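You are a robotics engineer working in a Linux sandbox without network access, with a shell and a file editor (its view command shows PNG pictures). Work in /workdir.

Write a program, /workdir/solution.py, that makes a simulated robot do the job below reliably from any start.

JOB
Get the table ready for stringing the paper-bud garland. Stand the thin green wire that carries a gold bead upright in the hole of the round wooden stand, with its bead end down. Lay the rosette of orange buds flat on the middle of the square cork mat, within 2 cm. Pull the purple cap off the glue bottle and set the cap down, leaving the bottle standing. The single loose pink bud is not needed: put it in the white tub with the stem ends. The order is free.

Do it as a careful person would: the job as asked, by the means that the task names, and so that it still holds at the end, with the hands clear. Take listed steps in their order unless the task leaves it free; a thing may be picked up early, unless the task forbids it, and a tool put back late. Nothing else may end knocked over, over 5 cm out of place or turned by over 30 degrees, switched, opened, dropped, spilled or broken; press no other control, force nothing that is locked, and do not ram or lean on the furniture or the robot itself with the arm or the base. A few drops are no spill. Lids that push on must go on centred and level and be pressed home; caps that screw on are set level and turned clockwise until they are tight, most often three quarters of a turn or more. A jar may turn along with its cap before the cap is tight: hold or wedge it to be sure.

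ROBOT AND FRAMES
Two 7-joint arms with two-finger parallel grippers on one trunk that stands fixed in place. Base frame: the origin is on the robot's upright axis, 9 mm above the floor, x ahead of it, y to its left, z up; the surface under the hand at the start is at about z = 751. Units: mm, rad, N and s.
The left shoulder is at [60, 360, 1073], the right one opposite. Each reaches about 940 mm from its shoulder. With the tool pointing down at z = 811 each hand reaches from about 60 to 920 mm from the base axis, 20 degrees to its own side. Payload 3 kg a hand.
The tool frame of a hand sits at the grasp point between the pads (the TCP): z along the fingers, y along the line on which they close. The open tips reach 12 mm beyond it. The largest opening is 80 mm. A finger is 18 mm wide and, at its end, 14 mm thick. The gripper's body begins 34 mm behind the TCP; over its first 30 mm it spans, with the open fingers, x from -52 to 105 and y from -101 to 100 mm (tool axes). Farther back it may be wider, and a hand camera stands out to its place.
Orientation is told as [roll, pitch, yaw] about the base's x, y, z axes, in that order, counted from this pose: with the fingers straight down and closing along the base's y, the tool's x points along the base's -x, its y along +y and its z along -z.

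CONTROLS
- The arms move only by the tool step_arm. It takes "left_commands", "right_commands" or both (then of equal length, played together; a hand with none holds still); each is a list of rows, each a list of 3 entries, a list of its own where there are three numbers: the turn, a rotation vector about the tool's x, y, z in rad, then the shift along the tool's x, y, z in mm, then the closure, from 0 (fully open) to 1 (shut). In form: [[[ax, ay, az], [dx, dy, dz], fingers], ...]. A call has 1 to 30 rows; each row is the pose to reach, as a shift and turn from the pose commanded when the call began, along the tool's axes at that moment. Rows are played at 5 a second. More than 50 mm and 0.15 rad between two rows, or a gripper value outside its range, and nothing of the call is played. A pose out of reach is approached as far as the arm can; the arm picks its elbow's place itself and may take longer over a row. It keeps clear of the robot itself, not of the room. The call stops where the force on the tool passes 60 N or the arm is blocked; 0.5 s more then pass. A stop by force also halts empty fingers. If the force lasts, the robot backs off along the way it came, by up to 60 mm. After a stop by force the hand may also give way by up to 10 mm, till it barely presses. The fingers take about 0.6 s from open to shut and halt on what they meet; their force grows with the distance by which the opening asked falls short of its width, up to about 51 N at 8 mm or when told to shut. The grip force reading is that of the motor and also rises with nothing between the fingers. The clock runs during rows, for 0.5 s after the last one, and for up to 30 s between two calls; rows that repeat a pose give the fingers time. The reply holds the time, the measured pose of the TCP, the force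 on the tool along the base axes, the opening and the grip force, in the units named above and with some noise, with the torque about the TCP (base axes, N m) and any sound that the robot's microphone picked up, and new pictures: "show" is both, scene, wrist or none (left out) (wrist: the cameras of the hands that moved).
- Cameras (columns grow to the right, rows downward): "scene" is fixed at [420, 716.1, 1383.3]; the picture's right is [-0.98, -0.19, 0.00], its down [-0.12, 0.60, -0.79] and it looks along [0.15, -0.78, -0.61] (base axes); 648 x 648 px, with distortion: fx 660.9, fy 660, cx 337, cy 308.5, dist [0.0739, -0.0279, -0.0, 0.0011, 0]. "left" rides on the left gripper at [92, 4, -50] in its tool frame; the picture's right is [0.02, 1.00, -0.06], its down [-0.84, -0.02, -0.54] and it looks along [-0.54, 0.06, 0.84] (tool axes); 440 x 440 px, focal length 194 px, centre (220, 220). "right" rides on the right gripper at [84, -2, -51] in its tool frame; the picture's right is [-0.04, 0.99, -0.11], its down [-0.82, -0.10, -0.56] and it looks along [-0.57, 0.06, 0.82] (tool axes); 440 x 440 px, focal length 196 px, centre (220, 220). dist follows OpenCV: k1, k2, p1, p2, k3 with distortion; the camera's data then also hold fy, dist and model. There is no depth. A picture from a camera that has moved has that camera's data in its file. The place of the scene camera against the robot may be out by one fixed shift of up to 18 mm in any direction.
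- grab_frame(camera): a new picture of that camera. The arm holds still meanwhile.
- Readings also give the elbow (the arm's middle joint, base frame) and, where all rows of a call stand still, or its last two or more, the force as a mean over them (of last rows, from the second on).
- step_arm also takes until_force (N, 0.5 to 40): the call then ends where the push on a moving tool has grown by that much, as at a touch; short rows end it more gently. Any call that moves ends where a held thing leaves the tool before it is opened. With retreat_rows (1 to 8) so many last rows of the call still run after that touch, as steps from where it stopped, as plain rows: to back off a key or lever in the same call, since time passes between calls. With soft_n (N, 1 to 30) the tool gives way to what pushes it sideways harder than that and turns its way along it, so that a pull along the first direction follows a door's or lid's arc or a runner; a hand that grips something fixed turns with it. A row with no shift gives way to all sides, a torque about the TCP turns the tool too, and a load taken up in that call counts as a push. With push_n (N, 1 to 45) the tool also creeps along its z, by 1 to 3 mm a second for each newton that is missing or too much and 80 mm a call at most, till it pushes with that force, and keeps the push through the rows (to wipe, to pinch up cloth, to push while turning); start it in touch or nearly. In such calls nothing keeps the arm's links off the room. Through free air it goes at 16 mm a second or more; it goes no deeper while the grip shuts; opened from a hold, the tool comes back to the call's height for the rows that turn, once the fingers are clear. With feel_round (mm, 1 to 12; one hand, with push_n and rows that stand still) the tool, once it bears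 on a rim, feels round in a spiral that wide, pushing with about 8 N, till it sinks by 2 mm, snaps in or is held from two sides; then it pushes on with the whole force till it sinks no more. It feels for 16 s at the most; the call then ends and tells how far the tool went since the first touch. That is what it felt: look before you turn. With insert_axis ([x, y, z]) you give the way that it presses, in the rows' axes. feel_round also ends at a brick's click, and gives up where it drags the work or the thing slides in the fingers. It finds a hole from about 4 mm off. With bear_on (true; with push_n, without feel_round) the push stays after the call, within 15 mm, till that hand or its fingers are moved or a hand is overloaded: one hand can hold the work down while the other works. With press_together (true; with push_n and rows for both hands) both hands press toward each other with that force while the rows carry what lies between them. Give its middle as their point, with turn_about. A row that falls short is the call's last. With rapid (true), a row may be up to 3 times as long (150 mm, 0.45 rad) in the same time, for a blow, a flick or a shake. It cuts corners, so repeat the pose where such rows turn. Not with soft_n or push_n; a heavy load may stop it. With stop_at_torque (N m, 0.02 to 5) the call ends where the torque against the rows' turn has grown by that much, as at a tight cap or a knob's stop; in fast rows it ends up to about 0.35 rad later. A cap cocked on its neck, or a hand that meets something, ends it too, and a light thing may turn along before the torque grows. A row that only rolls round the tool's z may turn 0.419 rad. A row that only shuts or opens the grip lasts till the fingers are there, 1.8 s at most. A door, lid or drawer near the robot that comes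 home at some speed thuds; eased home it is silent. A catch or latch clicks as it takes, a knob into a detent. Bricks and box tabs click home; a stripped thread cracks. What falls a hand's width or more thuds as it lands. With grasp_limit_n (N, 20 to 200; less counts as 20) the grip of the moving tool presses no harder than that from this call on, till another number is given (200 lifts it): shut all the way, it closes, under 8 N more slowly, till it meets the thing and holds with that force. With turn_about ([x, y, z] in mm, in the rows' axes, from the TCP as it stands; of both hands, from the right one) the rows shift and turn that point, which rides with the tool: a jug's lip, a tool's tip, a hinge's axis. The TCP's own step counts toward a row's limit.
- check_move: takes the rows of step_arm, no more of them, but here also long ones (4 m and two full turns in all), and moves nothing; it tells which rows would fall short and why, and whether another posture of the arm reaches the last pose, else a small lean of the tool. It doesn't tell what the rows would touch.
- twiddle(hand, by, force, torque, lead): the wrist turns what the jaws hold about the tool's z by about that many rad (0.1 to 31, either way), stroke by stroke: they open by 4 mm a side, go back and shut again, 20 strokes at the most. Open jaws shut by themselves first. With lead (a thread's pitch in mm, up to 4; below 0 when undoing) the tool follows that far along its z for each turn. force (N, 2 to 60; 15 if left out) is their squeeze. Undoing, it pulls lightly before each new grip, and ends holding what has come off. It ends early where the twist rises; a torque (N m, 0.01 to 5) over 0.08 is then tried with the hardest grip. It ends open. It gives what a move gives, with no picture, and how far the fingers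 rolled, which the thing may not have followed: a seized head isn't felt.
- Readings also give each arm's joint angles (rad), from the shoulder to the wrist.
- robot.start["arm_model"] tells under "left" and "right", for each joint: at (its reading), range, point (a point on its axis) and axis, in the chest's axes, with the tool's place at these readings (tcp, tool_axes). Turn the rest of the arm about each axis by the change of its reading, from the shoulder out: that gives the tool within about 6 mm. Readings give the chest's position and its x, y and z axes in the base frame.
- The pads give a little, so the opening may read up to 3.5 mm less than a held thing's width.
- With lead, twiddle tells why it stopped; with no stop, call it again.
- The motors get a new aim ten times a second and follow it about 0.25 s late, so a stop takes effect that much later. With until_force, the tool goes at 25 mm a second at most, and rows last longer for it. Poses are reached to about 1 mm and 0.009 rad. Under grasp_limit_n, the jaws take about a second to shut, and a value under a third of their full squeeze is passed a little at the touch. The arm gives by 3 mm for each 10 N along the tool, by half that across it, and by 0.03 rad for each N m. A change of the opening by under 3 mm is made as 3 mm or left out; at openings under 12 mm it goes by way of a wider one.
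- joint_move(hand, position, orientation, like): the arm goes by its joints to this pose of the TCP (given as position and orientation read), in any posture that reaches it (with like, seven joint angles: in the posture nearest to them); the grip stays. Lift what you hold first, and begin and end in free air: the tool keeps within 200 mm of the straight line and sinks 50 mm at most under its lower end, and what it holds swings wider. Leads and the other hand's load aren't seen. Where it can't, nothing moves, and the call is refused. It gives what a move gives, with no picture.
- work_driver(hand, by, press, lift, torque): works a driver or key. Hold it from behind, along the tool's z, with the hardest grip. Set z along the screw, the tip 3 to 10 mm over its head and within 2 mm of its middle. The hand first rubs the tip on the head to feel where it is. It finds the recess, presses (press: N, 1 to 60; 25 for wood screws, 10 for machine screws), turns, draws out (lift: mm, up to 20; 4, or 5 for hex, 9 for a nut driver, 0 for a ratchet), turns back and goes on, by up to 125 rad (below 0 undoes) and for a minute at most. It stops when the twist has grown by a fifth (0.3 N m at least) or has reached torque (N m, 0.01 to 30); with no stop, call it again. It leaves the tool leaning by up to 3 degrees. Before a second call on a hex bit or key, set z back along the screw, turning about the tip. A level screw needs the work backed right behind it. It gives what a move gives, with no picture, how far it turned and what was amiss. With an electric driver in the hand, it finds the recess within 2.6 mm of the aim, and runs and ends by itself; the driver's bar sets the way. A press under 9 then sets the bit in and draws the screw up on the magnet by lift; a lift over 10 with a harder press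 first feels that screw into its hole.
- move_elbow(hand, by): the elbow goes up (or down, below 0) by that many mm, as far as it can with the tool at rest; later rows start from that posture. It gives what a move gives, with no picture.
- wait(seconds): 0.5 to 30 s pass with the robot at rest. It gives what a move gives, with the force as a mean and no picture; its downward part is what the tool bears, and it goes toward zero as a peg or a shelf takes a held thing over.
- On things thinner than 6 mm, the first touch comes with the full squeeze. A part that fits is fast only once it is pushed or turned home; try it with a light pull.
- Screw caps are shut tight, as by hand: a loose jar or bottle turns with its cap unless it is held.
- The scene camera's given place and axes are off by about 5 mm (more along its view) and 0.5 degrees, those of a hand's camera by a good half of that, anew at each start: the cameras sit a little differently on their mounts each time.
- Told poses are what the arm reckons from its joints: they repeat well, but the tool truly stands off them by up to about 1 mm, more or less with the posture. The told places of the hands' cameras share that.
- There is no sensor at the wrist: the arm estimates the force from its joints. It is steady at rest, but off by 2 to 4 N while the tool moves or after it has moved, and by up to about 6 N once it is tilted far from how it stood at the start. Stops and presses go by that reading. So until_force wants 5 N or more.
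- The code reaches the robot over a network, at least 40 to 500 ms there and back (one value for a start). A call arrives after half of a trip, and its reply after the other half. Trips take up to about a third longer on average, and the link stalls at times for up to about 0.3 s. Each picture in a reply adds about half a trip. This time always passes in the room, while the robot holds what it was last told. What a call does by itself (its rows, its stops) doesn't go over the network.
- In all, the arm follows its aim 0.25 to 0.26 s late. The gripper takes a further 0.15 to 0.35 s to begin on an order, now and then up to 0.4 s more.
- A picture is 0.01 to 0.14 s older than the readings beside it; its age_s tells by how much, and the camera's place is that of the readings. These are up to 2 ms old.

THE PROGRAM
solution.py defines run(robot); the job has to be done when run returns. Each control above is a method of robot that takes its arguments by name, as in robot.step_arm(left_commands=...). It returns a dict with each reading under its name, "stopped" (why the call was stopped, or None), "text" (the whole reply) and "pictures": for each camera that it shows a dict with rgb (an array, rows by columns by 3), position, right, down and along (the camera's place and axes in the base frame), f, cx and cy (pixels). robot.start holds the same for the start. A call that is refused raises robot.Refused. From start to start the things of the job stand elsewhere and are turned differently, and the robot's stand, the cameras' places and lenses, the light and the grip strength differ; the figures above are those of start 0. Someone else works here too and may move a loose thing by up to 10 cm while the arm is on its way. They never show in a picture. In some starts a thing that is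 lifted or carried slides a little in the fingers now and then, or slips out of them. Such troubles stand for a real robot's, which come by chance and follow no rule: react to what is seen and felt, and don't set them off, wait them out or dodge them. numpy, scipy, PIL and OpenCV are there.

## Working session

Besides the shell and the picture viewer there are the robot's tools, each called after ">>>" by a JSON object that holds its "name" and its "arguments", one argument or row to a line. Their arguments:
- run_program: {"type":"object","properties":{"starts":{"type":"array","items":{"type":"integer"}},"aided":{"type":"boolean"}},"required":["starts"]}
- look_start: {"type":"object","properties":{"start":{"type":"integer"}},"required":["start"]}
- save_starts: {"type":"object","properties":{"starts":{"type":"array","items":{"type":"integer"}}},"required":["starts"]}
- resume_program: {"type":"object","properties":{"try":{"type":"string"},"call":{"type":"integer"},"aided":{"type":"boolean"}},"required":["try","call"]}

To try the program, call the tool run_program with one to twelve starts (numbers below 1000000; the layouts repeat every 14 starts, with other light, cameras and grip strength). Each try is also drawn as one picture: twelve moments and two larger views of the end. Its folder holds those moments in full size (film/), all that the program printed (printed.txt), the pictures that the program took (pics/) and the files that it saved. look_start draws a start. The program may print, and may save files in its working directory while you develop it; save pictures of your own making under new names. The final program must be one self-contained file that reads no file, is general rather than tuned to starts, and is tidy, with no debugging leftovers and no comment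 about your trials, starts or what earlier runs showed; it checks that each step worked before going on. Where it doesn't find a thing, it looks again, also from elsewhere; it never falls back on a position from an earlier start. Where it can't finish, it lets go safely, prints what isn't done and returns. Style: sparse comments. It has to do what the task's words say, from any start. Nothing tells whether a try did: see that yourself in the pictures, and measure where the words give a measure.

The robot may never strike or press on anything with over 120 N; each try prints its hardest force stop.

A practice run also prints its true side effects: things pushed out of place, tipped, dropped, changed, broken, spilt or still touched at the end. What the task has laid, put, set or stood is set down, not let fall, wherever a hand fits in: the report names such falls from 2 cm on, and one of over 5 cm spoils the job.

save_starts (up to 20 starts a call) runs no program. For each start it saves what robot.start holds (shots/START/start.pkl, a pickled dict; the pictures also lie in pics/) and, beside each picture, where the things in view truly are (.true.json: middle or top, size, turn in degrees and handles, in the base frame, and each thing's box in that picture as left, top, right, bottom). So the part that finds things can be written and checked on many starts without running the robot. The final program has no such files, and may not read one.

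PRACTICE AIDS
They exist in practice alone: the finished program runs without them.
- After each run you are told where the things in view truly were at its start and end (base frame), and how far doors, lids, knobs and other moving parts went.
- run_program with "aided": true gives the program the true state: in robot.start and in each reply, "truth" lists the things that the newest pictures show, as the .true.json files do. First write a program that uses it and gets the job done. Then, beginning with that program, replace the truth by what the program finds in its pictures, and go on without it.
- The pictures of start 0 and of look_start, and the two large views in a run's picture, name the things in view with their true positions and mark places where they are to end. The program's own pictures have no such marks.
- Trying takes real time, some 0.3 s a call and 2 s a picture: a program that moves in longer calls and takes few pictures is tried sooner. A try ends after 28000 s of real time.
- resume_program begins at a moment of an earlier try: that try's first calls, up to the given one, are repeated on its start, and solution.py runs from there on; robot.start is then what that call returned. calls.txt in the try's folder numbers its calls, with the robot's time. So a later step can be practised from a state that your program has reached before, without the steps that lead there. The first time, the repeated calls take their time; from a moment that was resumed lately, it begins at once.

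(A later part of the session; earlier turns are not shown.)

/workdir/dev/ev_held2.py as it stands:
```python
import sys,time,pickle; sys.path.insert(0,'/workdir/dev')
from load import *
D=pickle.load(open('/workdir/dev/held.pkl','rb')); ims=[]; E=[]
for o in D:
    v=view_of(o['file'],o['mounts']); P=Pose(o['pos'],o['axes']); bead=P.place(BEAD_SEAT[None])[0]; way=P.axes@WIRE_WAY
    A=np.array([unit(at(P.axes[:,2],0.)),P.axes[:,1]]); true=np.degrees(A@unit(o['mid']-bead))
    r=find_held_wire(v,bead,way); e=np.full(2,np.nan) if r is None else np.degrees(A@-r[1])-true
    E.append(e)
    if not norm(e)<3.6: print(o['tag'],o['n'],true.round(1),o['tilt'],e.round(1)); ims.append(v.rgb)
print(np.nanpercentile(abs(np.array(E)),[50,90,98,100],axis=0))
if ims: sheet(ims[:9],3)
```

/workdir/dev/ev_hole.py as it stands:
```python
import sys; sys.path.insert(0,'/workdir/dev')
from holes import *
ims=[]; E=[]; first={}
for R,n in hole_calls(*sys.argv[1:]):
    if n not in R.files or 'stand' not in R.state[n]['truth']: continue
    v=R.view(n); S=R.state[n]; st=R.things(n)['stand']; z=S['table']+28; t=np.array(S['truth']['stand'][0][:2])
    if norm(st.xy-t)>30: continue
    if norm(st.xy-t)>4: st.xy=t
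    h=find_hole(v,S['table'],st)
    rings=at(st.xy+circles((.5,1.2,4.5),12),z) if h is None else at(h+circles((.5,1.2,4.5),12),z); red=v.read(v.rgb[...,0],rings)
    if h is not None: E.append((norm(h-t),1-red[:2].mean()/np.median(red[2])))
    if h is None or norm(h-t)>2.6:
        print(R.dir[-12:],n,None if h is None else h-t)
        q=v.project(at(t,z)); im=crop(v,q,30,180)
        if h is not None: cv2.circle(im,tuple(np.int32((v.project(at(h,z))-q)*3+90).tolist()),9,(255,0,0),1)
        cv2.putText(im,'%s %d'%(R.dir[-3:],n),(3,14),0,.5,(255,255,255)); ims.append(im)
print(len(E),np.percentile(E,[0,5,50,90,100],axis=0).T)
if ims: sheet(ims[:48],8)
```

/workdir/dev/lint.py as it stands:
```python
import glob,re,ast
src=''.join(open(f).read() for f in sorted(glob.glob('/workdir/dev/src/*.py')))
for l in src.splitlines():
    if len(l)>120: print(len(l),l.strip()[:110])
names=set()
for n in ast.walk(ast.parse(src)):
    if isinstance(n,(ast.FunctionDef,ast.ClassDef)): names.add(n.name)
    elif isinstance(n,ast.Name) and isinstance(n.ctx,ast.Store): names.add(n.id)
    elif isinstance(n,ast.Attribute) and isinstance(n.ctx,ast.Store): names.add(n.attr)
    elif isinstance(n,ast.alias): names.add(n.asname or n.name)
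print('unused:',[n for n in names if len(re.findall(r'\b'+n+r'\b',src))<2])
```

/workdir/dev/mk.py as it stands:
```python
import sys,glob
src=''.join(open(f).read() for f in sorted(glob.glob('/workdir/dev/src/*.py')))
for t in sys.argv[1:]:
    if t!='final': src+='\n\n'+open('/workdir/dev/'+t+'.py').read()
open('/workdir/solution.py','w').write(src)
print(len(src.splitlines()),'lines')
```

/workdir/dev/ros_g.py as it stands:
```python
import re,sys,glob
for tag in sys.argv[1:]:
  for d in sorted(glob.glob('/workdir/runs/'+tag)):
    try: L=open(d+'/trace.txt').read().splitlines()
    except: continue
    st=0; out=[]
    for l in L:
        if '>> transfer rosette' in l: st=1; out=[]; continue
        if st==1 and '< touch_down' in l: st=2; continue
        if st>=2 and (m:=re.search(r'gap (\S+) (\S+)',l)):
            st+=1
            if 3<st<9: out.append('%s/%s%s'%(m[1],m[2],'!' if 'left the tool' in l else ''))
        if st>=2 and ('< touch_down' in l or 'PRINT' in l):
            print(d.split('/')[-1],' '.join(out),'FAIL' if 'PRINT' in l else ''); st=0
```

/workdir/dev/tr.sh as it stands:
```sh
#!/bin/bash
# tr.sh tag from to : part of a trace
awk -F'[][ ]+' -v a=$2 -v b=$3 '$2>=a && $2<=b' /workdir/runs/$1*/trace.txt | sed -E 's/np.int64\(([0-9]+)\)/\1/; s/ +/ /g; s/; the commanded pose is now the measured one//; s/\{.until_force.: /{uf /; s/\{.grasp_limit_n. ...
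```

```bash
cd /workdir; python dev/mk.py x_debug && python dev/lint.py; df -h /workdir | tail -1
```

```text
1951 lines
unused: ['__getitem__']
/dev/vda        252G  4.0G   78G   5% /
```

>>> {"name": "run_program", "arguments": {
  "starts": [147,148,149,150,151,152,153,154,155,156,157,158],
  "aided": true
}}

```text
start 147: the program ran to its end; ended at 301 s after 178 calls; force stops 0; side effects: none; picture: runs/053_start147/film.png
truly, at the start (base frame, mm): garland wire middle [348.0, -32.0, 770.0], turned -99.0 degrees; wire stand middle [793.0, -48.0, 780.0], turned 8.0 degrees; bud rosette middle [403.0, -100.0, 770.0], turned -151.0 degrees; cork mat top [561.0, -119.0, 772.0], turned -74.0 degrees; glue bottle middle [470.0, -207.0, 828.0], turned 87.0 degrees; dyed paper bud middle [451.0, 142.0, 768.0], turned -69.0 degrees; white tub middle [574.0, 59.0, 782.0], turned -66.0 degrees; glue cap middle [470.0, -207.0, 881.0], turned 87.0 degrees; awl middle [472.0, -431.0, 773.0], turned -35.0 degrees; bud rosette middle [732.0, -336.0, 774.0], turned -69.0 degrees; bud rosette middle [726.0, -271.0, 774.0], turned -86.0 degrees; steel tray middle [758.0, -301.0, 773.0], turned -86.0 degrees; cork mat middle [561.0, -119.0, 769.0], turned -71.0 degrees; desk fan vanes middle [880.0, -379.0, 957.0], turned to 0.0 degrees (shut 0.0, open 180.0); bud rosette middle [785.0, -267.0, 774.0], turned -52.0 degrees; medium-stemmed paper bud middle [626.0, 264.0, 774.0], turned 10.0 degrees
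truly, at the end (base frame, mm): garland wire middle [793.0, -49.0, 840.0], turned 47.0 degrees; wire stand middle [793.0, -48.0, 780.0], turned 8.0 degrees; bud rosette middle [561.0, -119.0, 776.0], turned -26.0 degrees; cork mat top [561.0, -119.0, 772.0], turned -74.0 degrees; glue bottle middle [468.0, -207.0, 828.0], turned 87.0 degrees; dyed paper bud middle [574.0, 47.0, 770.0], turned -99.0 degrees; white tub middle [575.0, 59.0, 782.0], turned -66.0 degrees; awl middle [472.0, -431.0, 773.0], turned -35.0 degrees; steel dish middle [496.0, 417.0, 779.0], turned -58.0 degrees; punch button middle [642.0, 512.0, 810.0], slid to -0.0 (shut 0.0, open 8.0); disc punch middle [657.0, 514.0, 786.0], turned -86.0 degrees; medium-stemmed paper bud middle [626.0, 353.0, 774.0], turned -109.0 degrees; medium-stemmed paper bud middle [629.0, 348.0, 773.0], turned -125.0 degrees; medium-stemmed paper bud middle [642.0, 352.0, 778.0], turned 30.0 degrees; long-stemmed paper bud middle [614.0, 324.0, 775.0], turned -159.0 degrees; medium-stemmed paper bud middle [652.0, 361.0, 773.0], turned -8.0 degrees
truly, parts that move: desk fan vanes turns from 0 (shut) to 180 (open) degrees: 0 at the start, 0 to 0 on the way, 0 at the end; punch button slides from 0 (shut) to 8 (open) mm: -0 at the start, -0 to -0 on the way, -0 at the end; thread drawer slides from 0 (shut) to 300 (open) mm: 28 at the start, 28 to 28 on the way, 28 at the end
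[178] The table is ready.

start 148: the program ran to its end; ended at 384 s after 212 calls; force stops 0; side effects: none; picture: runs/053_start148/film.png
truly, at the start (base frame, mm): garland wire middle [353.0, 48.0, 770.0], turned -102.0 degrees; wire stand middle [892.0, 59.0, 780.0], turned -121.0 degrees; bud rosette middle [381.0, 126.0, 770.0], turned -54.0 degrees; cork mat top [573.0, -63.0, 772.0], turned -111.0 degrees; glue bottle middle [562.0, -259.0, 828.0], turned 0.0 degrees; dyed paper bud middle [408.0, 234.0, 768.0], turned -37.0 degrees; white tub middle [627.0, 129.0, 782.0], turned -92.0 degrees; glue cap middle [562.0, -259.0, 881.0], turned 0.0 degrees; short-stemmed paper bud middle [649.0, 282.0, 774.0], turned -147.0 degrees; short-stemmed paper bud middle [663.0, 264.0, 774.0], turned 113.0 degrees; short-stemmed paper bud middle [668.0, 272.0, 773.0], turned -59.0 degrees; long-stemmed paper bud middle [656.0, 325.0, 773.0], turned -54.0 degrees; short-stemmed paper bud middle [680.0, 253.0, 775.0], turned -47.0 degrees; cork mat middle [573.0, -63.0, 769.0], turned -108.0 degrees; medium-stemmed paper bud middle [651.0, 350.0, 773.0], turned 21.0 degrees; short-stemmed paper bud middle [685.0, 246.0, 774.0], turned 83.0 degrees
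truly, at the end (base frame, mm): garland wire middle [892.0, 59.0, 840.0], turned 54.0 degrees; wire stand middle [892.0, 59.0, 780.0], turned -121.0 degrees; bud rosette middle [574.0, -62.0, 776.0], turned -64.0 degrees; cork mat top [573.0, -63.0, 772.0], turned -111.0 degrees; glue bottle middle [563.0, -260.0, 828.0], turned 0.0 degrees; dyed paper bud middle [634.0, 117.0, 771.0], turned -65.0 degrees; white tub middle [627.0, 129.0, 782.0], turned -92.0 degrees; awl middle [496.0, -387.0, 773.0], turned -93.0 degrees; steel dish middle [583.0, 486.0, 779.0], turned -93.0 degrees; printed card strip middle [616.0, 634.0, 766.0], turned -89.0 degrees; medium-stemmed paper bud middle [651.0, 350.0, 773.0], turned 21.0 degrees; printed card strip middle [622.0, 689.0, 766.0], turned -96.0 degrees; long-stemmed paper bud middle [656.0, 325.0, 773.0], turned -54.0 degrees; punch button middle [734.0, 552.0, 810.0], slid to -0.0 (shut 0.0, open 8.0); medium-stemmed paper bud middle [663.0, 328.0, 773.0], turned -74.0 degrees
truly, parts that move: desk fan vanes turns from 0 (shut) to 180 (open) degrees: 0 at the start, 0 to 0 on the way, 0 at the end; punch button slides from 0 (shut) to 8 (open) mm: -0 at the start, -0 to -0 on the way, -0 at the end; desk fan speed dial turns from 0 (shut) to 120 (open) degrees: 0 at the start, 0 to 0 on the way, 0 at the end
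[68] Could not lay the rosette on the mat: the jaws closed too far.
[212] The table is ready.

start 149: the program ran to its end; ended at 428 s after 233 calls; force stops 0; side effects: none; picture: runs/053_start149/film.png
truly, at the start (base frame, mm): garland wire middle [455.0, 17.0, 764.0], turned -107.0 degrees; wire stand middle [604.0, -267.0, 774.0], turned -1.0 degrees; bud rosette middle [420.0, -132.0, 764.0], turned -96.0 degrees; cork mat top [630.0, -95.0, 766.0], turned -99.0 degrees; glue bottle middle [520.0, -74.0, 822.0], turned 98.0 degrees; dyed paper bud middle [553.0, 314.0, 763.0], turned 89.0 degrees; white tub middle [675.0, 89.0, 776.0], turned -70.0 degrees; glue cap middle [520.0, -74.0, 876.0], turned 98.0 degrees; medium-stemmed paper bud middle [751.0, 236.0, 768.0], turned 54.0 degrees; long-stemmed paper bud middle [769.0, 217.0, 767.0], turned -20.0 degrees; medium-stemmed paper bud middle [773.0, 224.0, 768.0], turned -40.0 degrees; short-stemmed paper bud middle [787.0, 178.0, 768.0], turned -114.0 degrees; awl middle [562.0, -418.0, 767.0], turned -95.0 degrees; short-stemmed paper bud middle [809.0, 180.0, 768.0], turned -25.0 degrees; short-stemmed paper bud middle [809.0, 171.0, 768.0], turned 147.0 degrees; short-stemmed paper bud middle [829.0, 171.0, 770.0], turned -13.0 degrees
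truly, at the end (base frame, mm): garland wire middle [605.0, -267.0, 835.0], turned 2.0 degrees; wire stand middle [605.0, -267.0, 774.0], turned -1.0 degrees; bud rosette middle [629.0, -94.0, 770.0], turned 55.0 degrees; cork mat top [630.0, -95.0, 766.0], turned -99.0 degrees; glue bottle middle [521.0, -76.0, 822.0], turned 97.0 degrees; dyed paper bud middle [682.0, 98.0, 764.0], turned 50.0 degrees; white tub middle [675.0, 88.0, 776.0], turned -70.0 degrees; awl middle [562.0, -418.0, 767.0], turned -95.0 degrees; steel dish middle [680.0, 451.0, 773.0], turned -95.0 degrees
truly, parts that move: desk fan vanes turns from 0 (shut) to 180 (open) degrees: 0 at the start, 0 to 0 on the way, 0 at the end
[233] The table is ready.

start 150: the program ran to its end; ended at 380 s after 223 calls; force stops 0; side effects: none; picture: runs/053_start150/film.png
truly, at the start (base frame, mm): garland wire middle [479.0, 90.0, 772.0], turned -83.0 degrees; wire stand middle [938.0, 143.0, 782.0], turned 125.0 degrees; bud rosette middle [586.0, 7.0, 772.0], turned 89.0 degrees; cork mat top [687.0, 11.0, 774.0], turned -99.0 degrees; glue bottle middle [612.0, -124.0, 830.0], turned -11.0 degrees; dyed paper bud middle [568.0, 226.0, 771.0], turned 120.0 degrees; white tub middle [709.0, 190.0, 784.0], turned -74.0 degrees; glue cap middle [612.0, -124.0, 884.0], turned -11.0 degrees; awl middle [657.0, -317.0, 775.0], turned -86.0 degrees; cork mat middle [687.0, 11.0, 771.0], turned -96.0 degrees; medium-stemmed paper bud middle [735.0, 359.0, 776.0], turned 64.0 degrees; long-stemmed paper bud middle [756.0, 344.0, 775.0], turned -11.0 degrees; medium-stemmed paper bud middle [759.0, 350.0, 776.0], turned -30.0 degrees; short-stemmed paper bud middle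 [781.0, 307.0, 776.0], turned -104.0 degrees; medium-stemmed paper bud middle [748.0, 405.0, 776.0], turned -66.0 degrees; long-stemmed paper bud middle [756.0, 407.0, 775.0], turned 137.0 degrees
truly, at the end (base frame, mm): garland wire middle [931.0, 157.0, 843.0], turned 68.0 degrees; wire stand middle [931.0, 158.0, 782.0], turned 129.0 degrees; bud rosette middle [686.0, 13.0, 778.0], turned 67.0 degrees; cork mat top [687.0, 11.0, 774.0], turned -99.0 degrees; glue bottle middle [612.0, -124.0, 830.0], turned -11.0 degrees; dyed paper bud middle [697.0, 201.0, 772.0], turned 137.0 degrees; white tub middle [709.0, 190.0, 784.0], turned -74.0 degrees; steel dish middle [630.0, 559.0, 782.0], turned -86.0 degrees
truly, parts that move: desk fan vanes turns from 0 (shut) to 180 (open) degrees: 0 at the start, 0 to 0 on the way, 0 at the end
[223] The table is ready.

start 151: the program ran to its end; ended at 290 s after 184 calls; force stops 0; side effects: none; picture: runs/053_start151/film.png
truly, at the start (base frame, mm): garland wire middle [387.0, 83.0, 764.0], turned -100.0 degrees; wire stand middle [843.0, -60.0, 774.0], turned -76.0 degrees; bud rosette middle [397.0, -120.0, 764.0], turned 109.0 degrees; cork mat top [594.0, 10.0, 766.0], turned -88.0 degrees; glue bottle middle [600.0, -109.0, 822.0], turned -12.0 degrees; dyed paper bud middle [541.0, 341.0, 763.0], turned 50.0 degrees; white tub middle [626.0, 215.0, 776.0], turned -88.0 degrees; glue cap middle [600.0, -109.0, 876.0], turned -12.0 degrees; awl middle [554.0, -329.0, 768.0], turned -90.0 degrees; cork mat middle [594.0, 10.0, 763.0], turned -85.0 degrees; medium-stemmed paper bud middle [684.0, 339.0, 768.0], turned 59.0 degrees; long-stemmed paper bud middle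 [703.0, 323.0, 768.0], turned -15.0 degrees; medium-stemmed paper bud middle [707.0, 329.0, 768.0], turned -35.0 degrees; short-stemmed paper bud middle [725.0, 284.0, 768.0], turned -109.0 degrees; medium-stemmed paper bud middle [700.0, 384.0, 768.0], turned -70.0 degrees; medium-stemmed paper bud middle [724.0, 373.0, 768.0], turned 72.0 degrees
truly, at the end (base frame, mm): garland wire middle [844.0, -60.0, 835.0], turned 38.0 degrees; wire stand middle [844.0, -60.0, 774.0], turned -76.0 degrees; bud rosette middle [593.0, 9.0, 770.0], turned 137.0 degrees; cork mat top [594.0, 10.0, 766.0], turned -88.0 degrees; glue bottle middle [600.0, -110.0, 822.0], turned -12.0 degrees; dyed paper bud middle [635.0, 223.0, 764.0], turned 35.0 degrees; white tub middle [627.0, 215.0, 776.0], turned -88.0 degrees; steel dish middle [594.0, 547.0, 774.0], turned -90.0 degrees; awl middle [554.0, -329.0, 768.0], turned -90.0 degrees; printed card strip middle [620.0, 697.0, 761.0], turned -86.0 degrees; medium-stemmed paper bud middle [696.0, 411.0, 768.0], turned -41.0 degrees
truly, parts that move: desk fan vanes turns from 0 (shut) to 180 (open) degrees: 0 at the start, 0 to 0 on the way, 0 at the end; desk fan speed dial turns from 0 (shut) to 120 (open) degrees: 0 at the start, 0 to 0 on the way, 0 at the end
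[184] The table is ready.

start 152: the program ran to its end; ended at 844 s after 417 calls; force stops 0; side effects: glue tipped; glue was pushed out of place; picture: runs/053_start152/film.png
truly, at the start (base frame, mm): garland wire middle [464.0, 136.0, 765.0], turned -89.0 degrees; wire stand middle [851.0, 52.0, 775.0], turned -100.0 degrees; bud rosette middle [443.0, 11.0, 765.0], turned 97.0 degrees; cork mat top [658.0, 70.0, 767.0], turned -76.0 degrees; glue bottle middle [752.0, -287.0, 823.0], turned 159.0 degrees; dyed paper bud middle [394.0, 450.0, 763.0], turned 47.0 degrees; white tub middle [673.0, 289.0, 777.0], turned -93.0 degrees; glue cap middle [752.0, -287.0, 877.0], turned 159.0 degrees; awl middle [661.0, -258.0, 768.0], turned -84.0 degrees; cork mat middle [658.0, 70.0, 764.0], turned -73.0 degrees; bud rosette middle [854.0, -137.0, 769.0], turned -67.0 degrees; bud rosette middle [846.0, -72.0, 769.0], turned -84.0 degrees; medium-stemmed paper bud middle [712.0, 421.0, 768.0], turned 66.0 degrees; long-stemmed paper bud middle [733.0, 407.0, 768.0], turned -8.0 degrees; steel tray middle [880.0, -101.0, 768.0], turned -84.0 degrees; medium-stemmed paper bud middle [735.0, 414.0, 768.0], turned -28.0 degrees
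truly, at the end (base frame, mm): garland wire middle [851.0, 53.0, 836.0], turned 58.0 degrees; wire stand middle [851.0, 53.0, 775.0], turned -100.0 degrees; bud rosette middle [657.0, 70.0, 771.0], turned 90.0 degrees; cork mat top [658.0, 70.0, 767.0], turned -76.0 degrees; glue bottle middle [604.0, -99.0, 781.0], turned -119.0 degrees; dyed paper bud middle [684.0, 296.0, 765.0], turned 28.0 degrees; white tub middle [672.0, 289.0, 777.0], turned -93.0 degrees; steel dish middle [598.0, 617.0, 775.0], turned -84.0 degrees; medium-stemmed paper bud middle [715.0, 494.0, 769.0], turned -34.0 degrees
truly, parts that move: desk fan vanes turns from 0 (shut) to 180 (open) degrees: 0 at the start, 0 to 0 on the way, 0 at the end; paper drawer slides from 0 (shut) to 300 (open) mm: 0 at the start, 0 to 0 on the way, 0 at the end; desk fan speed dial turns from 0 (shut) to 120 (open) degrees: 0 at the start, 0 to 0 on the way, 0 at the end; thread drawer slides from 0 (shut) to 300 (open) mm: 0 at the start, 0 to 0 on the way, 0 at the end
[213] Could not put the bottle back: the right hand stopped in row 8 (right hand): the held thing left the tool.
[257] Could not put the bottle back: the bottle is not to be seen.
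[296] Could not put the bottle back: the bottle is not to be seen.
[333] Could not put the bottle back: the bottle is not to be seen.
[370] Could not put the bottle back: the bottle is not to be seen.
[409] Could not put the bottle back: the bottle is not to be seen.
[417] Not done: put the bottle back.

start 153: the program ran to its end; ended at 368 s after 232 calls; force stops 0; side effects: none; picture: runs/053_start153/film.png
truly, at the start (base frame, mm): garland wire middle [302.0, -11.0, 772.0], turned -79.0 degrees; wire stand middle [516.0, -205.0, 782.0], turned 60.0 degrees; bud rosette middle [345.0, -230.0, 772.0], turned 97.0 degrees; cork mat top [506.0, -81.0, 774.0], turned -92.0 degrees; glue bottle middle [807.0, -136.0, 830.0], turned -83.0 degrees; dyed paper bud middle [507.0, 204.0, 770.0], turned -50.0 degrees; white tub middle [541.0, 100.0, 784.0], turned -69.0 degrees; short-stemmed paper bud middle [654.0, 182.0, 776.0], turned 151.0 degrees; short-stemmed paper bud middle [633.0, 187.0, 776.0], turned -109.0 degrees; short-stemmed paper bud middle [675.0, 184.0, 777.0], turned -9.0 degrees; short-stemmed paper bud middle [674.0, 200.0, 776.0], turned -87.0 degrees; long-stemmed paper bud middle [611.0, 225.0, 775.0], turned -15.0 degrees; medium-stemmed paper bud middle [615.0, 232.0, 775.0], turned -35.0 degrees; medium-stemmed paper bud middle [592.0, 242.0, 775.0], turned 59.0 degrees; long-stemmed paper bud middle [734.0, 206.0, 778.0], turned 82.0 degrees; long-stemmed paper bud middle [672.0, 252.0, 775.0], turned 99.0 degrees
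truly, at the end (base frame, mm): garland wire middle [517.0, -205.0, 842.0], turned 111.0 degrees; wire stand middle [516.0, -205.0, 782.0], turned 60.0 degrees; bud rosette middle [505.0, -80.0, 778.0], turned 150.0 degrees; cork mat top [506.0, -81.0, 774.0], turned -92.0 degrees; glue bottle middle [808.0, -135.0, 830.0], turned -83.0 degrees; dyed paper bud middle [545.0, 93.0, 771.0], turned -70.0 degrees; white tub middle [541.0, 100.0, 784.0], turned -69.0 degrees; steel dish middle [504.0, 451.0, 782.0], turned -91.0 degrees; awl middle [470.0, -387.0, 775.0], turned -38.0 degrees; printed card strip middle [531.0, 600.0, 768.0], turned -87.0 degrees; punch button middle [652.0, 523.0, 812.0], slid to -0.0 (shut 0.0, open 8.0); printed card strip middle [534.0, 655.0, 768.0], turned -94.0 degrees; disc punch middle [666.0, 523.0, 788.0], turned -91.0 degrees; medium-stemmed paper bud middle [604.0, 314.0, 775.0], turned -41.0 degrees; long-stemmed paper bud middle [614.0, 340.0, 776.0], turned -163.0 degrees; long-stemmed paper bud middle [613.0, 335.0, 776.0], turned -176.0 degrees
truly, parts that move: desk fan vanes turns from 0 (shut) to 180 (open) degrees: 0 at the start, 0 to 0 on the way, 0 at the end; punch button slides from 0 (shut) to 8 (open) mm: -0 at the start, -0 to -0 on the way, -0 at the end; thread drawer slides from 0 (shut) to 300 (open) mm: 0 at the start, 0 to 0 on the way, 0 at the end; desk fan speed dial turns from 0 (shut) to 120 (open) degrees: 0 at the start, 0 to 0 on the way, 0 at the end
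[232] The table is ready.

start 154: the program ran to its end; ended at 786 s after 446 calls; force stops 0; side effects: none; picture: runs/053_start154/film.png
truly, at the start (base frame, mm): garland wire middle [477.0, 67.0, 755.0], turned -72.0 degrees; wire stand middle [920.0, -62.0, 765.0], turned 115.0 degrees; bud rosette middle [568.0, -70.0, 755.0], turned -78.0 degrees; cork mat top [670.0, -25.0, 757.0], turned -91.0 degrees; glue bottle middle [809.0, -97.0, 813.0], turned 62.0 degrees; dyed paper bud middle [493.0, 314.0, 754.0], turned -68.0 degrees; white tub middle [713.0, 153.0, 767.0], turned -98.0 degrees; awl middle [618.0, -356.0, 758.0], turned -92.0 degrees; glue cap middle [809.0, -97.0, 867.0], turned 62.0 degrees; cork mat middle [670.0, -25.0, 754.0], turned -88.0 degrees; bud rosette middle [829.0, -200.0, 759.0], turned -92.0 degrees; bud rosette middle [827.0, -266.0, 759.0], turned -75.0 degrees; steel tray middle [858.0, -234.0, 758.0], turned -92.0 degrees; thread drawer middle [557.0, -37.0, 648.0], slid to 0.0 (shut 0.0, open 300.0); bud rosette middle [889.0, -203.0, 759.0], turned -58.0 degrees; desk fan vanes middle [970.0, -325.0, 942.0], turned to 0.0 degrees (shut 0.0, open 180.0)
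truly, at the end (base frame, mm): garland wire middle [823.0, 15.0, 756.0], turned 179.0 degrees; wire stand middle [911.0, -92.0, 765.0], turned 110.0 degrees; bud rosette middle [671.0, -25.0, 761.0], turned -61.0 degrees; cork mat top [670.0, -25.0, 757.0], turned -91.0 degrees; glue bottle middle [807.0, -98.0, 813.0], turned 60.0 degrees; dyed paper bud middle [718.0, 144.0, 755.0], turned -67.0 degrees; white tub middle [713.0, 153.0, 767.0], turned -98.0 degrees; awl middle [618.0, -356.0, 758.0], turned -92.0 degrees; steel dish middle [686.0, 518.0, 764.0], turned -92.0 degrees; glue cap middle [499.0, -214.0, 763.0], turned 36.0 degrees
truly, parts that move: thread drawer slides from 0 (shut) to 300 (open) mm: 0 at the start, 0 to 0 on the way, 0 at the end; desk fan vanes turns from 0 (shut) to 180 (open) degrees: 0 at the start, 0 to 0 on the way, 0 at the end; desk fan speed dial turns from 0 (shut) to 120 (open) degrees: 0 at the start, 0 to 0 on the way, 0 at the end
[166] Could not stand the wire in its hole: the right hand stopped in row 5 (right hand): the held thing left the tool.
[260] Could not stand the wire in its hole: the wire has slipped in the fingers.
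[318] Could not stand the wire in its hole: the wire has slipped in the fingers.
[358] Could not stand the wire in its hole: the right hand stopped (right hand): the held thing left the tool.
[373] Could not stand the wire in its hole: no hand can bring the wire to its place.
[394] Could not stand the wire in its hole: no hand can bring the wire to its place.
[402] Could not stand the wire in its hole: no hand can bring the wire to its place.
[411] Could not stand the wire in its hole: no hand can bring the wire to its place.
[446] Not done: stand the wire in its hole.

start 155: the program ran to its end; ended at 368 s after 219 calls; force stops 0; side effects: none; picture: runs/053_start155/film.png
truly, at the start (base frame, mm): garland wire middle [426.0, 105.0, 768.0], turned -102.0 degrees; wire stand middle [857.0, 15.0, 778.0], turned -86.0 degrees; bud rosette middle [391.0, -43.0, 768.0], turned 36.0 degrees; cork mat top [612.0, 15.0, 770.0], turned -79.0 degrees; glue bottle middle [749.0, -305.0, 826.0], turned 161.0 degrees; dyed paper bud middle [428.0, 307.0, 767.0], turned -49.0 degrees; white tub middle [639.0, 212.0, 780.0], turned -80.0 degrees; awl middle [588.0, -311.0, 772.0], turned -89.0 degrees; glue cap middle [749.0, -305.0, 880.0], turned 161.0 degrees; cork mat middle [612.0, 15.0, 767.0], turned -76.0 degrees; white card disc middle [716.0, 148.0, 764.0], turned -89.0 degrees; white card disc middle [720.0, 138.0, 765.0], turned -89.0 degrees; white card disc middle [715.0, 103.0, 765.0], turned -48.0 degrees; bud rosette middle [792.0, -209.0, 772.0], turned -72.0 degrees; medium-stemmed paper bud middle [700.0, 360.0, 772.0], turned 61.0 degrees; bud rosette middle [790.0, -143.0, 772.0], turned -89.0 degrees
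truly, at the end (base frame, mm): garland wire middle [857.0, 16.0, 839.0], turned 47.0 degrees; wire stand middle [857.0, 16.0, 778.0], turned -86.0 degrees; bud rosette middle [614.0, 15.0, 774.0], turned 12.0 degrees; cork mat top [613.0, 15.0, 770.0], turned -79.0 degrees; glue bottle middle [748.0, -302.0, 826.0], turned 164.0 degrees; dyed paper bud middle [641.0, 202.0, 768.0], turned -80.0 degrees; white tub middle [639.0, 212.0, 780.0], turned -80.0 degrees; awl middle [588.0, -311.0, 772.0], turned -89.0 degrees; medium-stemmed paper bud middle [709.0, 433.0, 772.0], turned -39.0 degrees
truly, parts that move: desk fan vanes turns from 0 (shut) to 180 (open) degrees: 0 at the start, 0 to 0 on the way, 0 at the end; thread drawer slides from 0 (shut) to 300 (open) mm: 0 at the start, 0 to 0 on the way, 0 at the end; desk fan speed dial turns from 0 (shut) to 120 (open) degrees: 0 at the start, 0 to 0 on the way, 0 at the end
[219] The table is ready.

start 156: the program ran to its end; ended at 490 s after 282 calls; force stops 0; side effects: none; picture: runs/053_start156/film.png
truly, at the start (base frame, mm): garland wire middle [465.0, 61.0, 771.0], turned -105.0 degrees; wire stand middle [912.0, -39.0, 780.0], turned 3.0 degrees; bud rosette middle [372.0, -15.0, 771.0], turned 68.0 degrees; cork mat top [672.0, -60.0, 772.0], turned -114.0 degrees; glue bottle middle [717.0, -254.0, 828.0], turned -129.0 degrees; dyed paper bud middle [598.0, 368.0, 769.0], turned 126.0 degrees; white tub middle [729.0, 119.0, 782.0], turned -86.0 degrees; glue cap middle [717.0, -254.0, 882.0], turned -129.0 degrees; cork mat middle [672.0, -60.0, 769.0], turned -111.0 degrees; awl middle [639.0, -397.0, 774.0], turned -148.0 degrees; medium-stemmed paper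 bud middle [766.0, 272.0, 774.0], turned 55.0 degrees; long-stemmed paper bud middle [785.0, 254.0, 774.0], turned -19.0 degrees; bud rosette middle [808.0, -237.0, 775.0], turned -94.0 degrees; medium-stemmed paper bud middle [789.0, 260.0, 774.0], turned -39.0 degrees; white card disc middle [769.0, 21.0, 767.0], turned -90.0 degrees; short-stemmed paper bud middle [804.0, 214.0, 775.0], turned -113.0 degrees
truly, at the end (base frame, mm): garland wire middle [908.0, -62.0, 841.0], turned 161.0 degrees; wire stand middle [909.0, -63.0, 780.0], turned 7.0 degrees; bud rosette middle [672.0, -59.0, 777.0], turned 38.0 degrees; cork mat top [673.0, -60.0, 772.0], turned -114.0 degrees; glue bottle middle [719.0, -257.0, 828.0], turned -129.0 degrees; dyed paper bud middle [722.0, 133.0, 770.0], turned 125.0 degrees; white tub middle [729.0, 119.0, 782.0], turned -86.0 degrees; glue cap middle [521.0, -244.0, 778.0], turned -136.0 degrees; awl middle [640.0, -398.0, 774.0], turned -149.0 degrees; steel dish middle [691.0, 485.0, 779.0], turned -94.0 degrees
truly, parts that move: desk fan vanes turns from 0 (shut) to 180 (open) degrees: 0 at the start, 0 to 0 on the way, 0 at the end; thread drawer slides from 0 (shut) to 300 (open) mm: 0 at the start, 0 to 0 on the way, 0 at the end; paper drawer slides from 0 (shut) to 300 (open) mm: 57.4 at the start, 57.4 to 57.4 on the way, 57.4 at the end; desk fan speed dial turns from 0 (shut) to 120 (open) degrees: 0 at the start, 0 to 0 on the way, 0 at the end
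[282] The table is ready.

start 157: the program ran to its end; ended at 291 s after 175 calls; force stops 0; side effects: none; picture: runs/053_start157/film.png
truly, at the start (base frame, mm): garland wire middle [456.0, 92.0, 769.0], turned -104.0 degrees; wire stand middle [825.0, -27.0, 779.0], turned 11.0 degrees; bud rosette middle [592.0, -114.0, 769.0], turned 45.0 degrees; cork mat top [670.0, 22.0, 771.0], turned -95.0 degrees; glue bottle middle [672.0, -166.0, 827.0], turned -162.0 degrees; dyed paper bud middle [496.0, 396.0, 767.0], turned 109.0 degrees; white tub middle [699.0, 212.0, 781.0], turned -82.0 degrees; glue cap middle [672.0, -166.0, 880.0], turned -162.0 degrees; awl middle [661.0, -308.0, 772.0], turned -85.0 degrees; medium-stemmed paper bud middle [725.0, 370.0, 772.0], turned 65.0 degrees; long-stemmed paper bud middle [746.0, 355.0, 772.0], turned -9.0 degrees; medium-stemmed paper bud middle [749.0, 362.0, 772.0], turned -29.0 degrees; short-stemmed paper bud middle [771.0, 319.0, 773.0], turned -103.0 degrees; medium-stemmed paper bud middle [736.0, 416.0, 772.0], turned -65.0 degrees; medium-stemmed paper bud middle [761.0, 407.0, 772.0], turned 78.0 degrees; short-stemmed paper bud middle [792.0, 325.0, 772.0], turned -14.0 degrees
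truly, at the end (base frame, mm): garland wire middle [827.0, -28.0, 839.0], turned 48.0 degrees; wire stand middle [826.0, -28.0, 779.0], turned 11.0 degrees; bud rosette middle [670.0, 22.0, 775.0], turned 57.0 degrees; cork mat top [670.0, 22.0, 771.0], turned -95.0 degrees; glue bottle middle [673.0, -166.0, 827.0], turned -162.0 degrees; dyed paper bud middle [689.0, 205.0, 768.0], turned -144.0 degrees; white tub middle [699.0, 212.0, 781.0], turned -82.0 degrees; steel dish middle [615.0, 568.0, 777.0], turned -85.0 degrees
truly, parts that move: desk fan vanes turns from 0 (shut) to 180 (open) degrees: 0 at the start, 0 to 0 on the way, 0 at the end; desk fan speed dial turns from 0 (shut) to 120 (open) degrees: 0 at the start, 0 to 0 on the way, 0 at the end
[175] The table is ready.

start 158: the program ran to its end; ended at 568 s after 287 calls; force stops 0; side effects: none; picture: runs/053_start158/film.png
truly, at the start (base frame, mm): garland wire middle [486.0, 53.0, 770.0], turned -86.0 degrees; wire stand middle [915.0, 20.0, 780.0], turned -117.0 degrees; bud rosette middle [449.0, -54.0, 770.0], turned 6.0 degrees; cork mat top [690.0, -24.0, 772.0], turned -98.0 degrees; glue bottle middle [643.0, -230.0, 828.0], turned 83.0 degrees; dyed paper bud middle [601.0, 242.0, 769.0], turned -126.0 degrees; white tub middle [713.0, 152.0, 782.0], turned -90.0 degrees; glue cap middle [643.0, -230.0, 882.0], turned 83.0 degrees; steel dish middle [663.0, 506.0, 780.0], turned -88.0 degrees; awl middle [661.0, -370.0, 774.0], turned -88.0 degrees; white card disc middle [740.0, 59.0, 767.0], turned -71.0 degrees; white card disc middle [782.0, 90.0, 767.0], turned -88.0 degrees; black plate middle [855.0, 333.0, 777.0], turned -88.0 degrees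; cork mat middle [690.0, -24.0, 769.0], turned -95.0 degrees; white card disc middle [852.0, 139.0, 767.0], turned -102.0 degrees; printed card disc middle [834.0, 106.0, 767.0], turned -88.0 degrees
truly, at the end (base frame, mm): garland wire middle [895.0, 37.0, 841.0], turned 54.0 degrees; wire stand middle [895.0, 36.0, 780.0], turned -109.0 degrees; bud rosette middle [690.0, -22.0, 776.0], turned 8.0 degrees; cork mat top [690.0, -24.0, 772.0], turned -98.0 degrees; glue bottle middle [643.0, -230.0, 828.0], turned 83.0 degrees; dyed paper bud middle [702.0, 146.0, 770.0], turned -150.0 degrees; white tub middle [713.0, 152.0, 782.0], turned -90.0 degrees; steel dish middle [663.0, 506.0, 780.0], turned -88.0 degrees; glue cap middle [541.0, -257.0, 778.0], turned 88.0 degrees; awl middle [661.0, -370.0, 774.0], turned -88.0 degrees
truly, parts that move: desk fan vanes turns from 0 (shut) to 180 (open) degrees: 0 at the start, 0 to 0 on the way, 0 at the end; desk fan speed dial turns from 0 (shut) to 120 (open) degrees: 0 at the start, 0 to 0 on the way, 0 at the end
[148] Could not stand the wire in its hole: the right hand stopped in row 4 (right hand): the held thing left the tool.
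[226] Could not stand the wire in its hole: the left hand stopped (left hand): the held thing left the tool.
[287] The table is ready.
```

```bash
cd /workdir && wc -l dev/src/*.py && dev/tr.sh 053_start152 195 225
```

```text
  138 dev/src/a_base.py
  119 dev/src/b_view.py
  278 dev/src/c_find.py
  294 dev/src/d_arm.py
  217 dev/src/e_plan.py
  123 dev/src/f_scene.py
  707 dev/src/g_job.py
 1876 total
195 l 9 [ 520.2 189.5 1031.6] gap 79.4 0.0 F [ 0.9 -1.3 1.3] 
195 r 9 [ 520.3 -190.5 1032.2] gap 79.4 0.0 F [ 0.9 0.3 -1.8] 
198 l 6 [ 720.1 170.1 1111. ] gap 79.4 0.1 F [ 0.1 -0.7 0.5] 
198 r 6 [ 719.8 -169.6 1111.1] gap 79.4 0.2 F [ 0.2 -0.4 -1.1] 
201 l 12 [ 390.3 500. 1081.6] gap 79.4 0.1 F [-0.6 -1.1 1.5] 
201 r 12 [ 390.8 -501. 1082.3] gap 79.4 0.1 F [ 1. 1. -0.7] 
201 < locate mat ([659.4, 70.3], 15.7, 0, 1.0) (0.2s)
201 < locate tub ([673.8, 289.0], 87.9, 0, 0.93) (1.2s)
201 < locate stand ([852.2, 52.8], 0.0, 0, 1.0) (0.2s)
201 < locate bottle ([664.0, -100.5], 0.0, 0, 0.86) (0.1s)
201 < locate rosette ([658.2, 69.6], 1.5, 6, 1.0) (0.1s)
201 < locate bud ([674.4, 288.6], 18.4, 3, 1.0) (0.2s)
201 < locate wire None (0.0s)
201 < locate cap ([581.4, -160.4], 0.0, 0, 0.97) (0.0s)
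201 >> return_bottle
201 < carrying_plan ('right', 25.2, 20, [0.4, 0.4, 0.0, 1.8, -0.0, 0.9, 0.9]) (0.3s)
201 >> carry_bottle
201 < carrying_plan ('right', 25.2, 20, [0.4, 0.4, 0.0, 1.8, -0.0, 0.9, 0.9]) (0.3s)
202 r 2 [ 391.1 -500.9 1082.2] gap 55.6 0.0 F [ 0.8 0.6 -0.6] 
203 r 0 JM 0.01 [ 515.2 -318.8 1026.1] gap 55.6 0.1 
204 r 0 JM 0.01 [ 639.3 -136.4 970.8] gap 55.6 0.0 
205 r 0 JM 0.02 [ 663.3 -101.2 958.9] gap 55.6 0.0 
206 r 3 [664.6 -99.2 958.1] gap 55.6 0.0 F [ 0.7 -1. -0.4] 
207 < locate bottle ([663.1, -101.0], 0.0, 0, 0.79) (0.1s)
208 r 4 [ 663.6 -101.8 914.5] gap 55.6 0.0 F [ 0.5 -1.4 -0.6] 
209 < locate bottle ([662.9, -101.0], 0.0, 0, 0.78) (0.1s)
210 r 8 {uf 8} [ 663. -100.8 863.3] gap 55.6 0.0 F [-0.6 0. 2.3] 
211 r 4 {gl 30} [ 663. -100.8 863.4] gap 21.0 28.9 F [-0.5 0.2 2.2] 
211 truth bottle [663.0, -101.0, 823.0] 159.0 0 
212 r 3 [ 662.8 -101.1 871.6] gap 21.0 29.5 F [ 0.2 0.5 -2.9] 
212 truth bottle [662.0, -101.0, 831.0] 159.0 0 inhand [ 0.7 -0.3 40.6]
213 r 25 [ 690.1 -157.1 871.9] gap 0.0 15.6 F [-1.3 0.6 -0.5] stopped in row 8 (right hand): the held thing left the tool
213 truth bottle [604.0, -99.0, 781.0] -119.0 90 inhand [103.4 7.6 91.1]
213 PRINT Could not put the bottle back: the right hand stopped in row 8 (right hand): the held thing left the tool.
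213 >> recover
214 wait {'seconds': 1} 
214 < holds right 0.0 (0.0s)
215 r 5 [ 690.1 -157.2 871.9] gap 30.1 0.0 F [-1.7 0.7 -0.7] 
216 r 4 [ 689.8 -157.4 916.9] gap 30.1 0.0 F [ 0.3 -0.6 -0.9] 
216 >> survey
217 r 2 [ 689.9 -157.4 916.8] gap 80.1 0.1 F [ 0.3 -0.7 -0.9] 
218 r 0 JM 0.00 [ 689.4 -156.7 961.9] gap 80.1 0.2 
219 r 0 JM 0.07 [ 580.8 -281.8 976.7] gap 80.1 0.1 
220 r 0 JM 0.01 [ 444.6 -437.5 1051.8] gap 80.1 0.0 
221 r 0 JM 0.02 [ 390.3 -499.9 1081.6] gap 80.1 0.0 
222 l 9 [ 520. 190.7 1032.2] gap 79.4 0.0 F [ 0.5 -1.9 0.8] 
222 r 9 [ 521.4 -190.2 1031.5] gap 80.1 0.1 F [ 0.2 0.5 -0.1] 
225 l 6 [ 720.5 169.2 1110.6] gap 79.4 0.0 F [-0.2 0. 1.1] 
225 r 6 [ 720.2 -170.8 1111.9] gap 80.1 0.1 F [-0.2 0.4 -0.7] 
```

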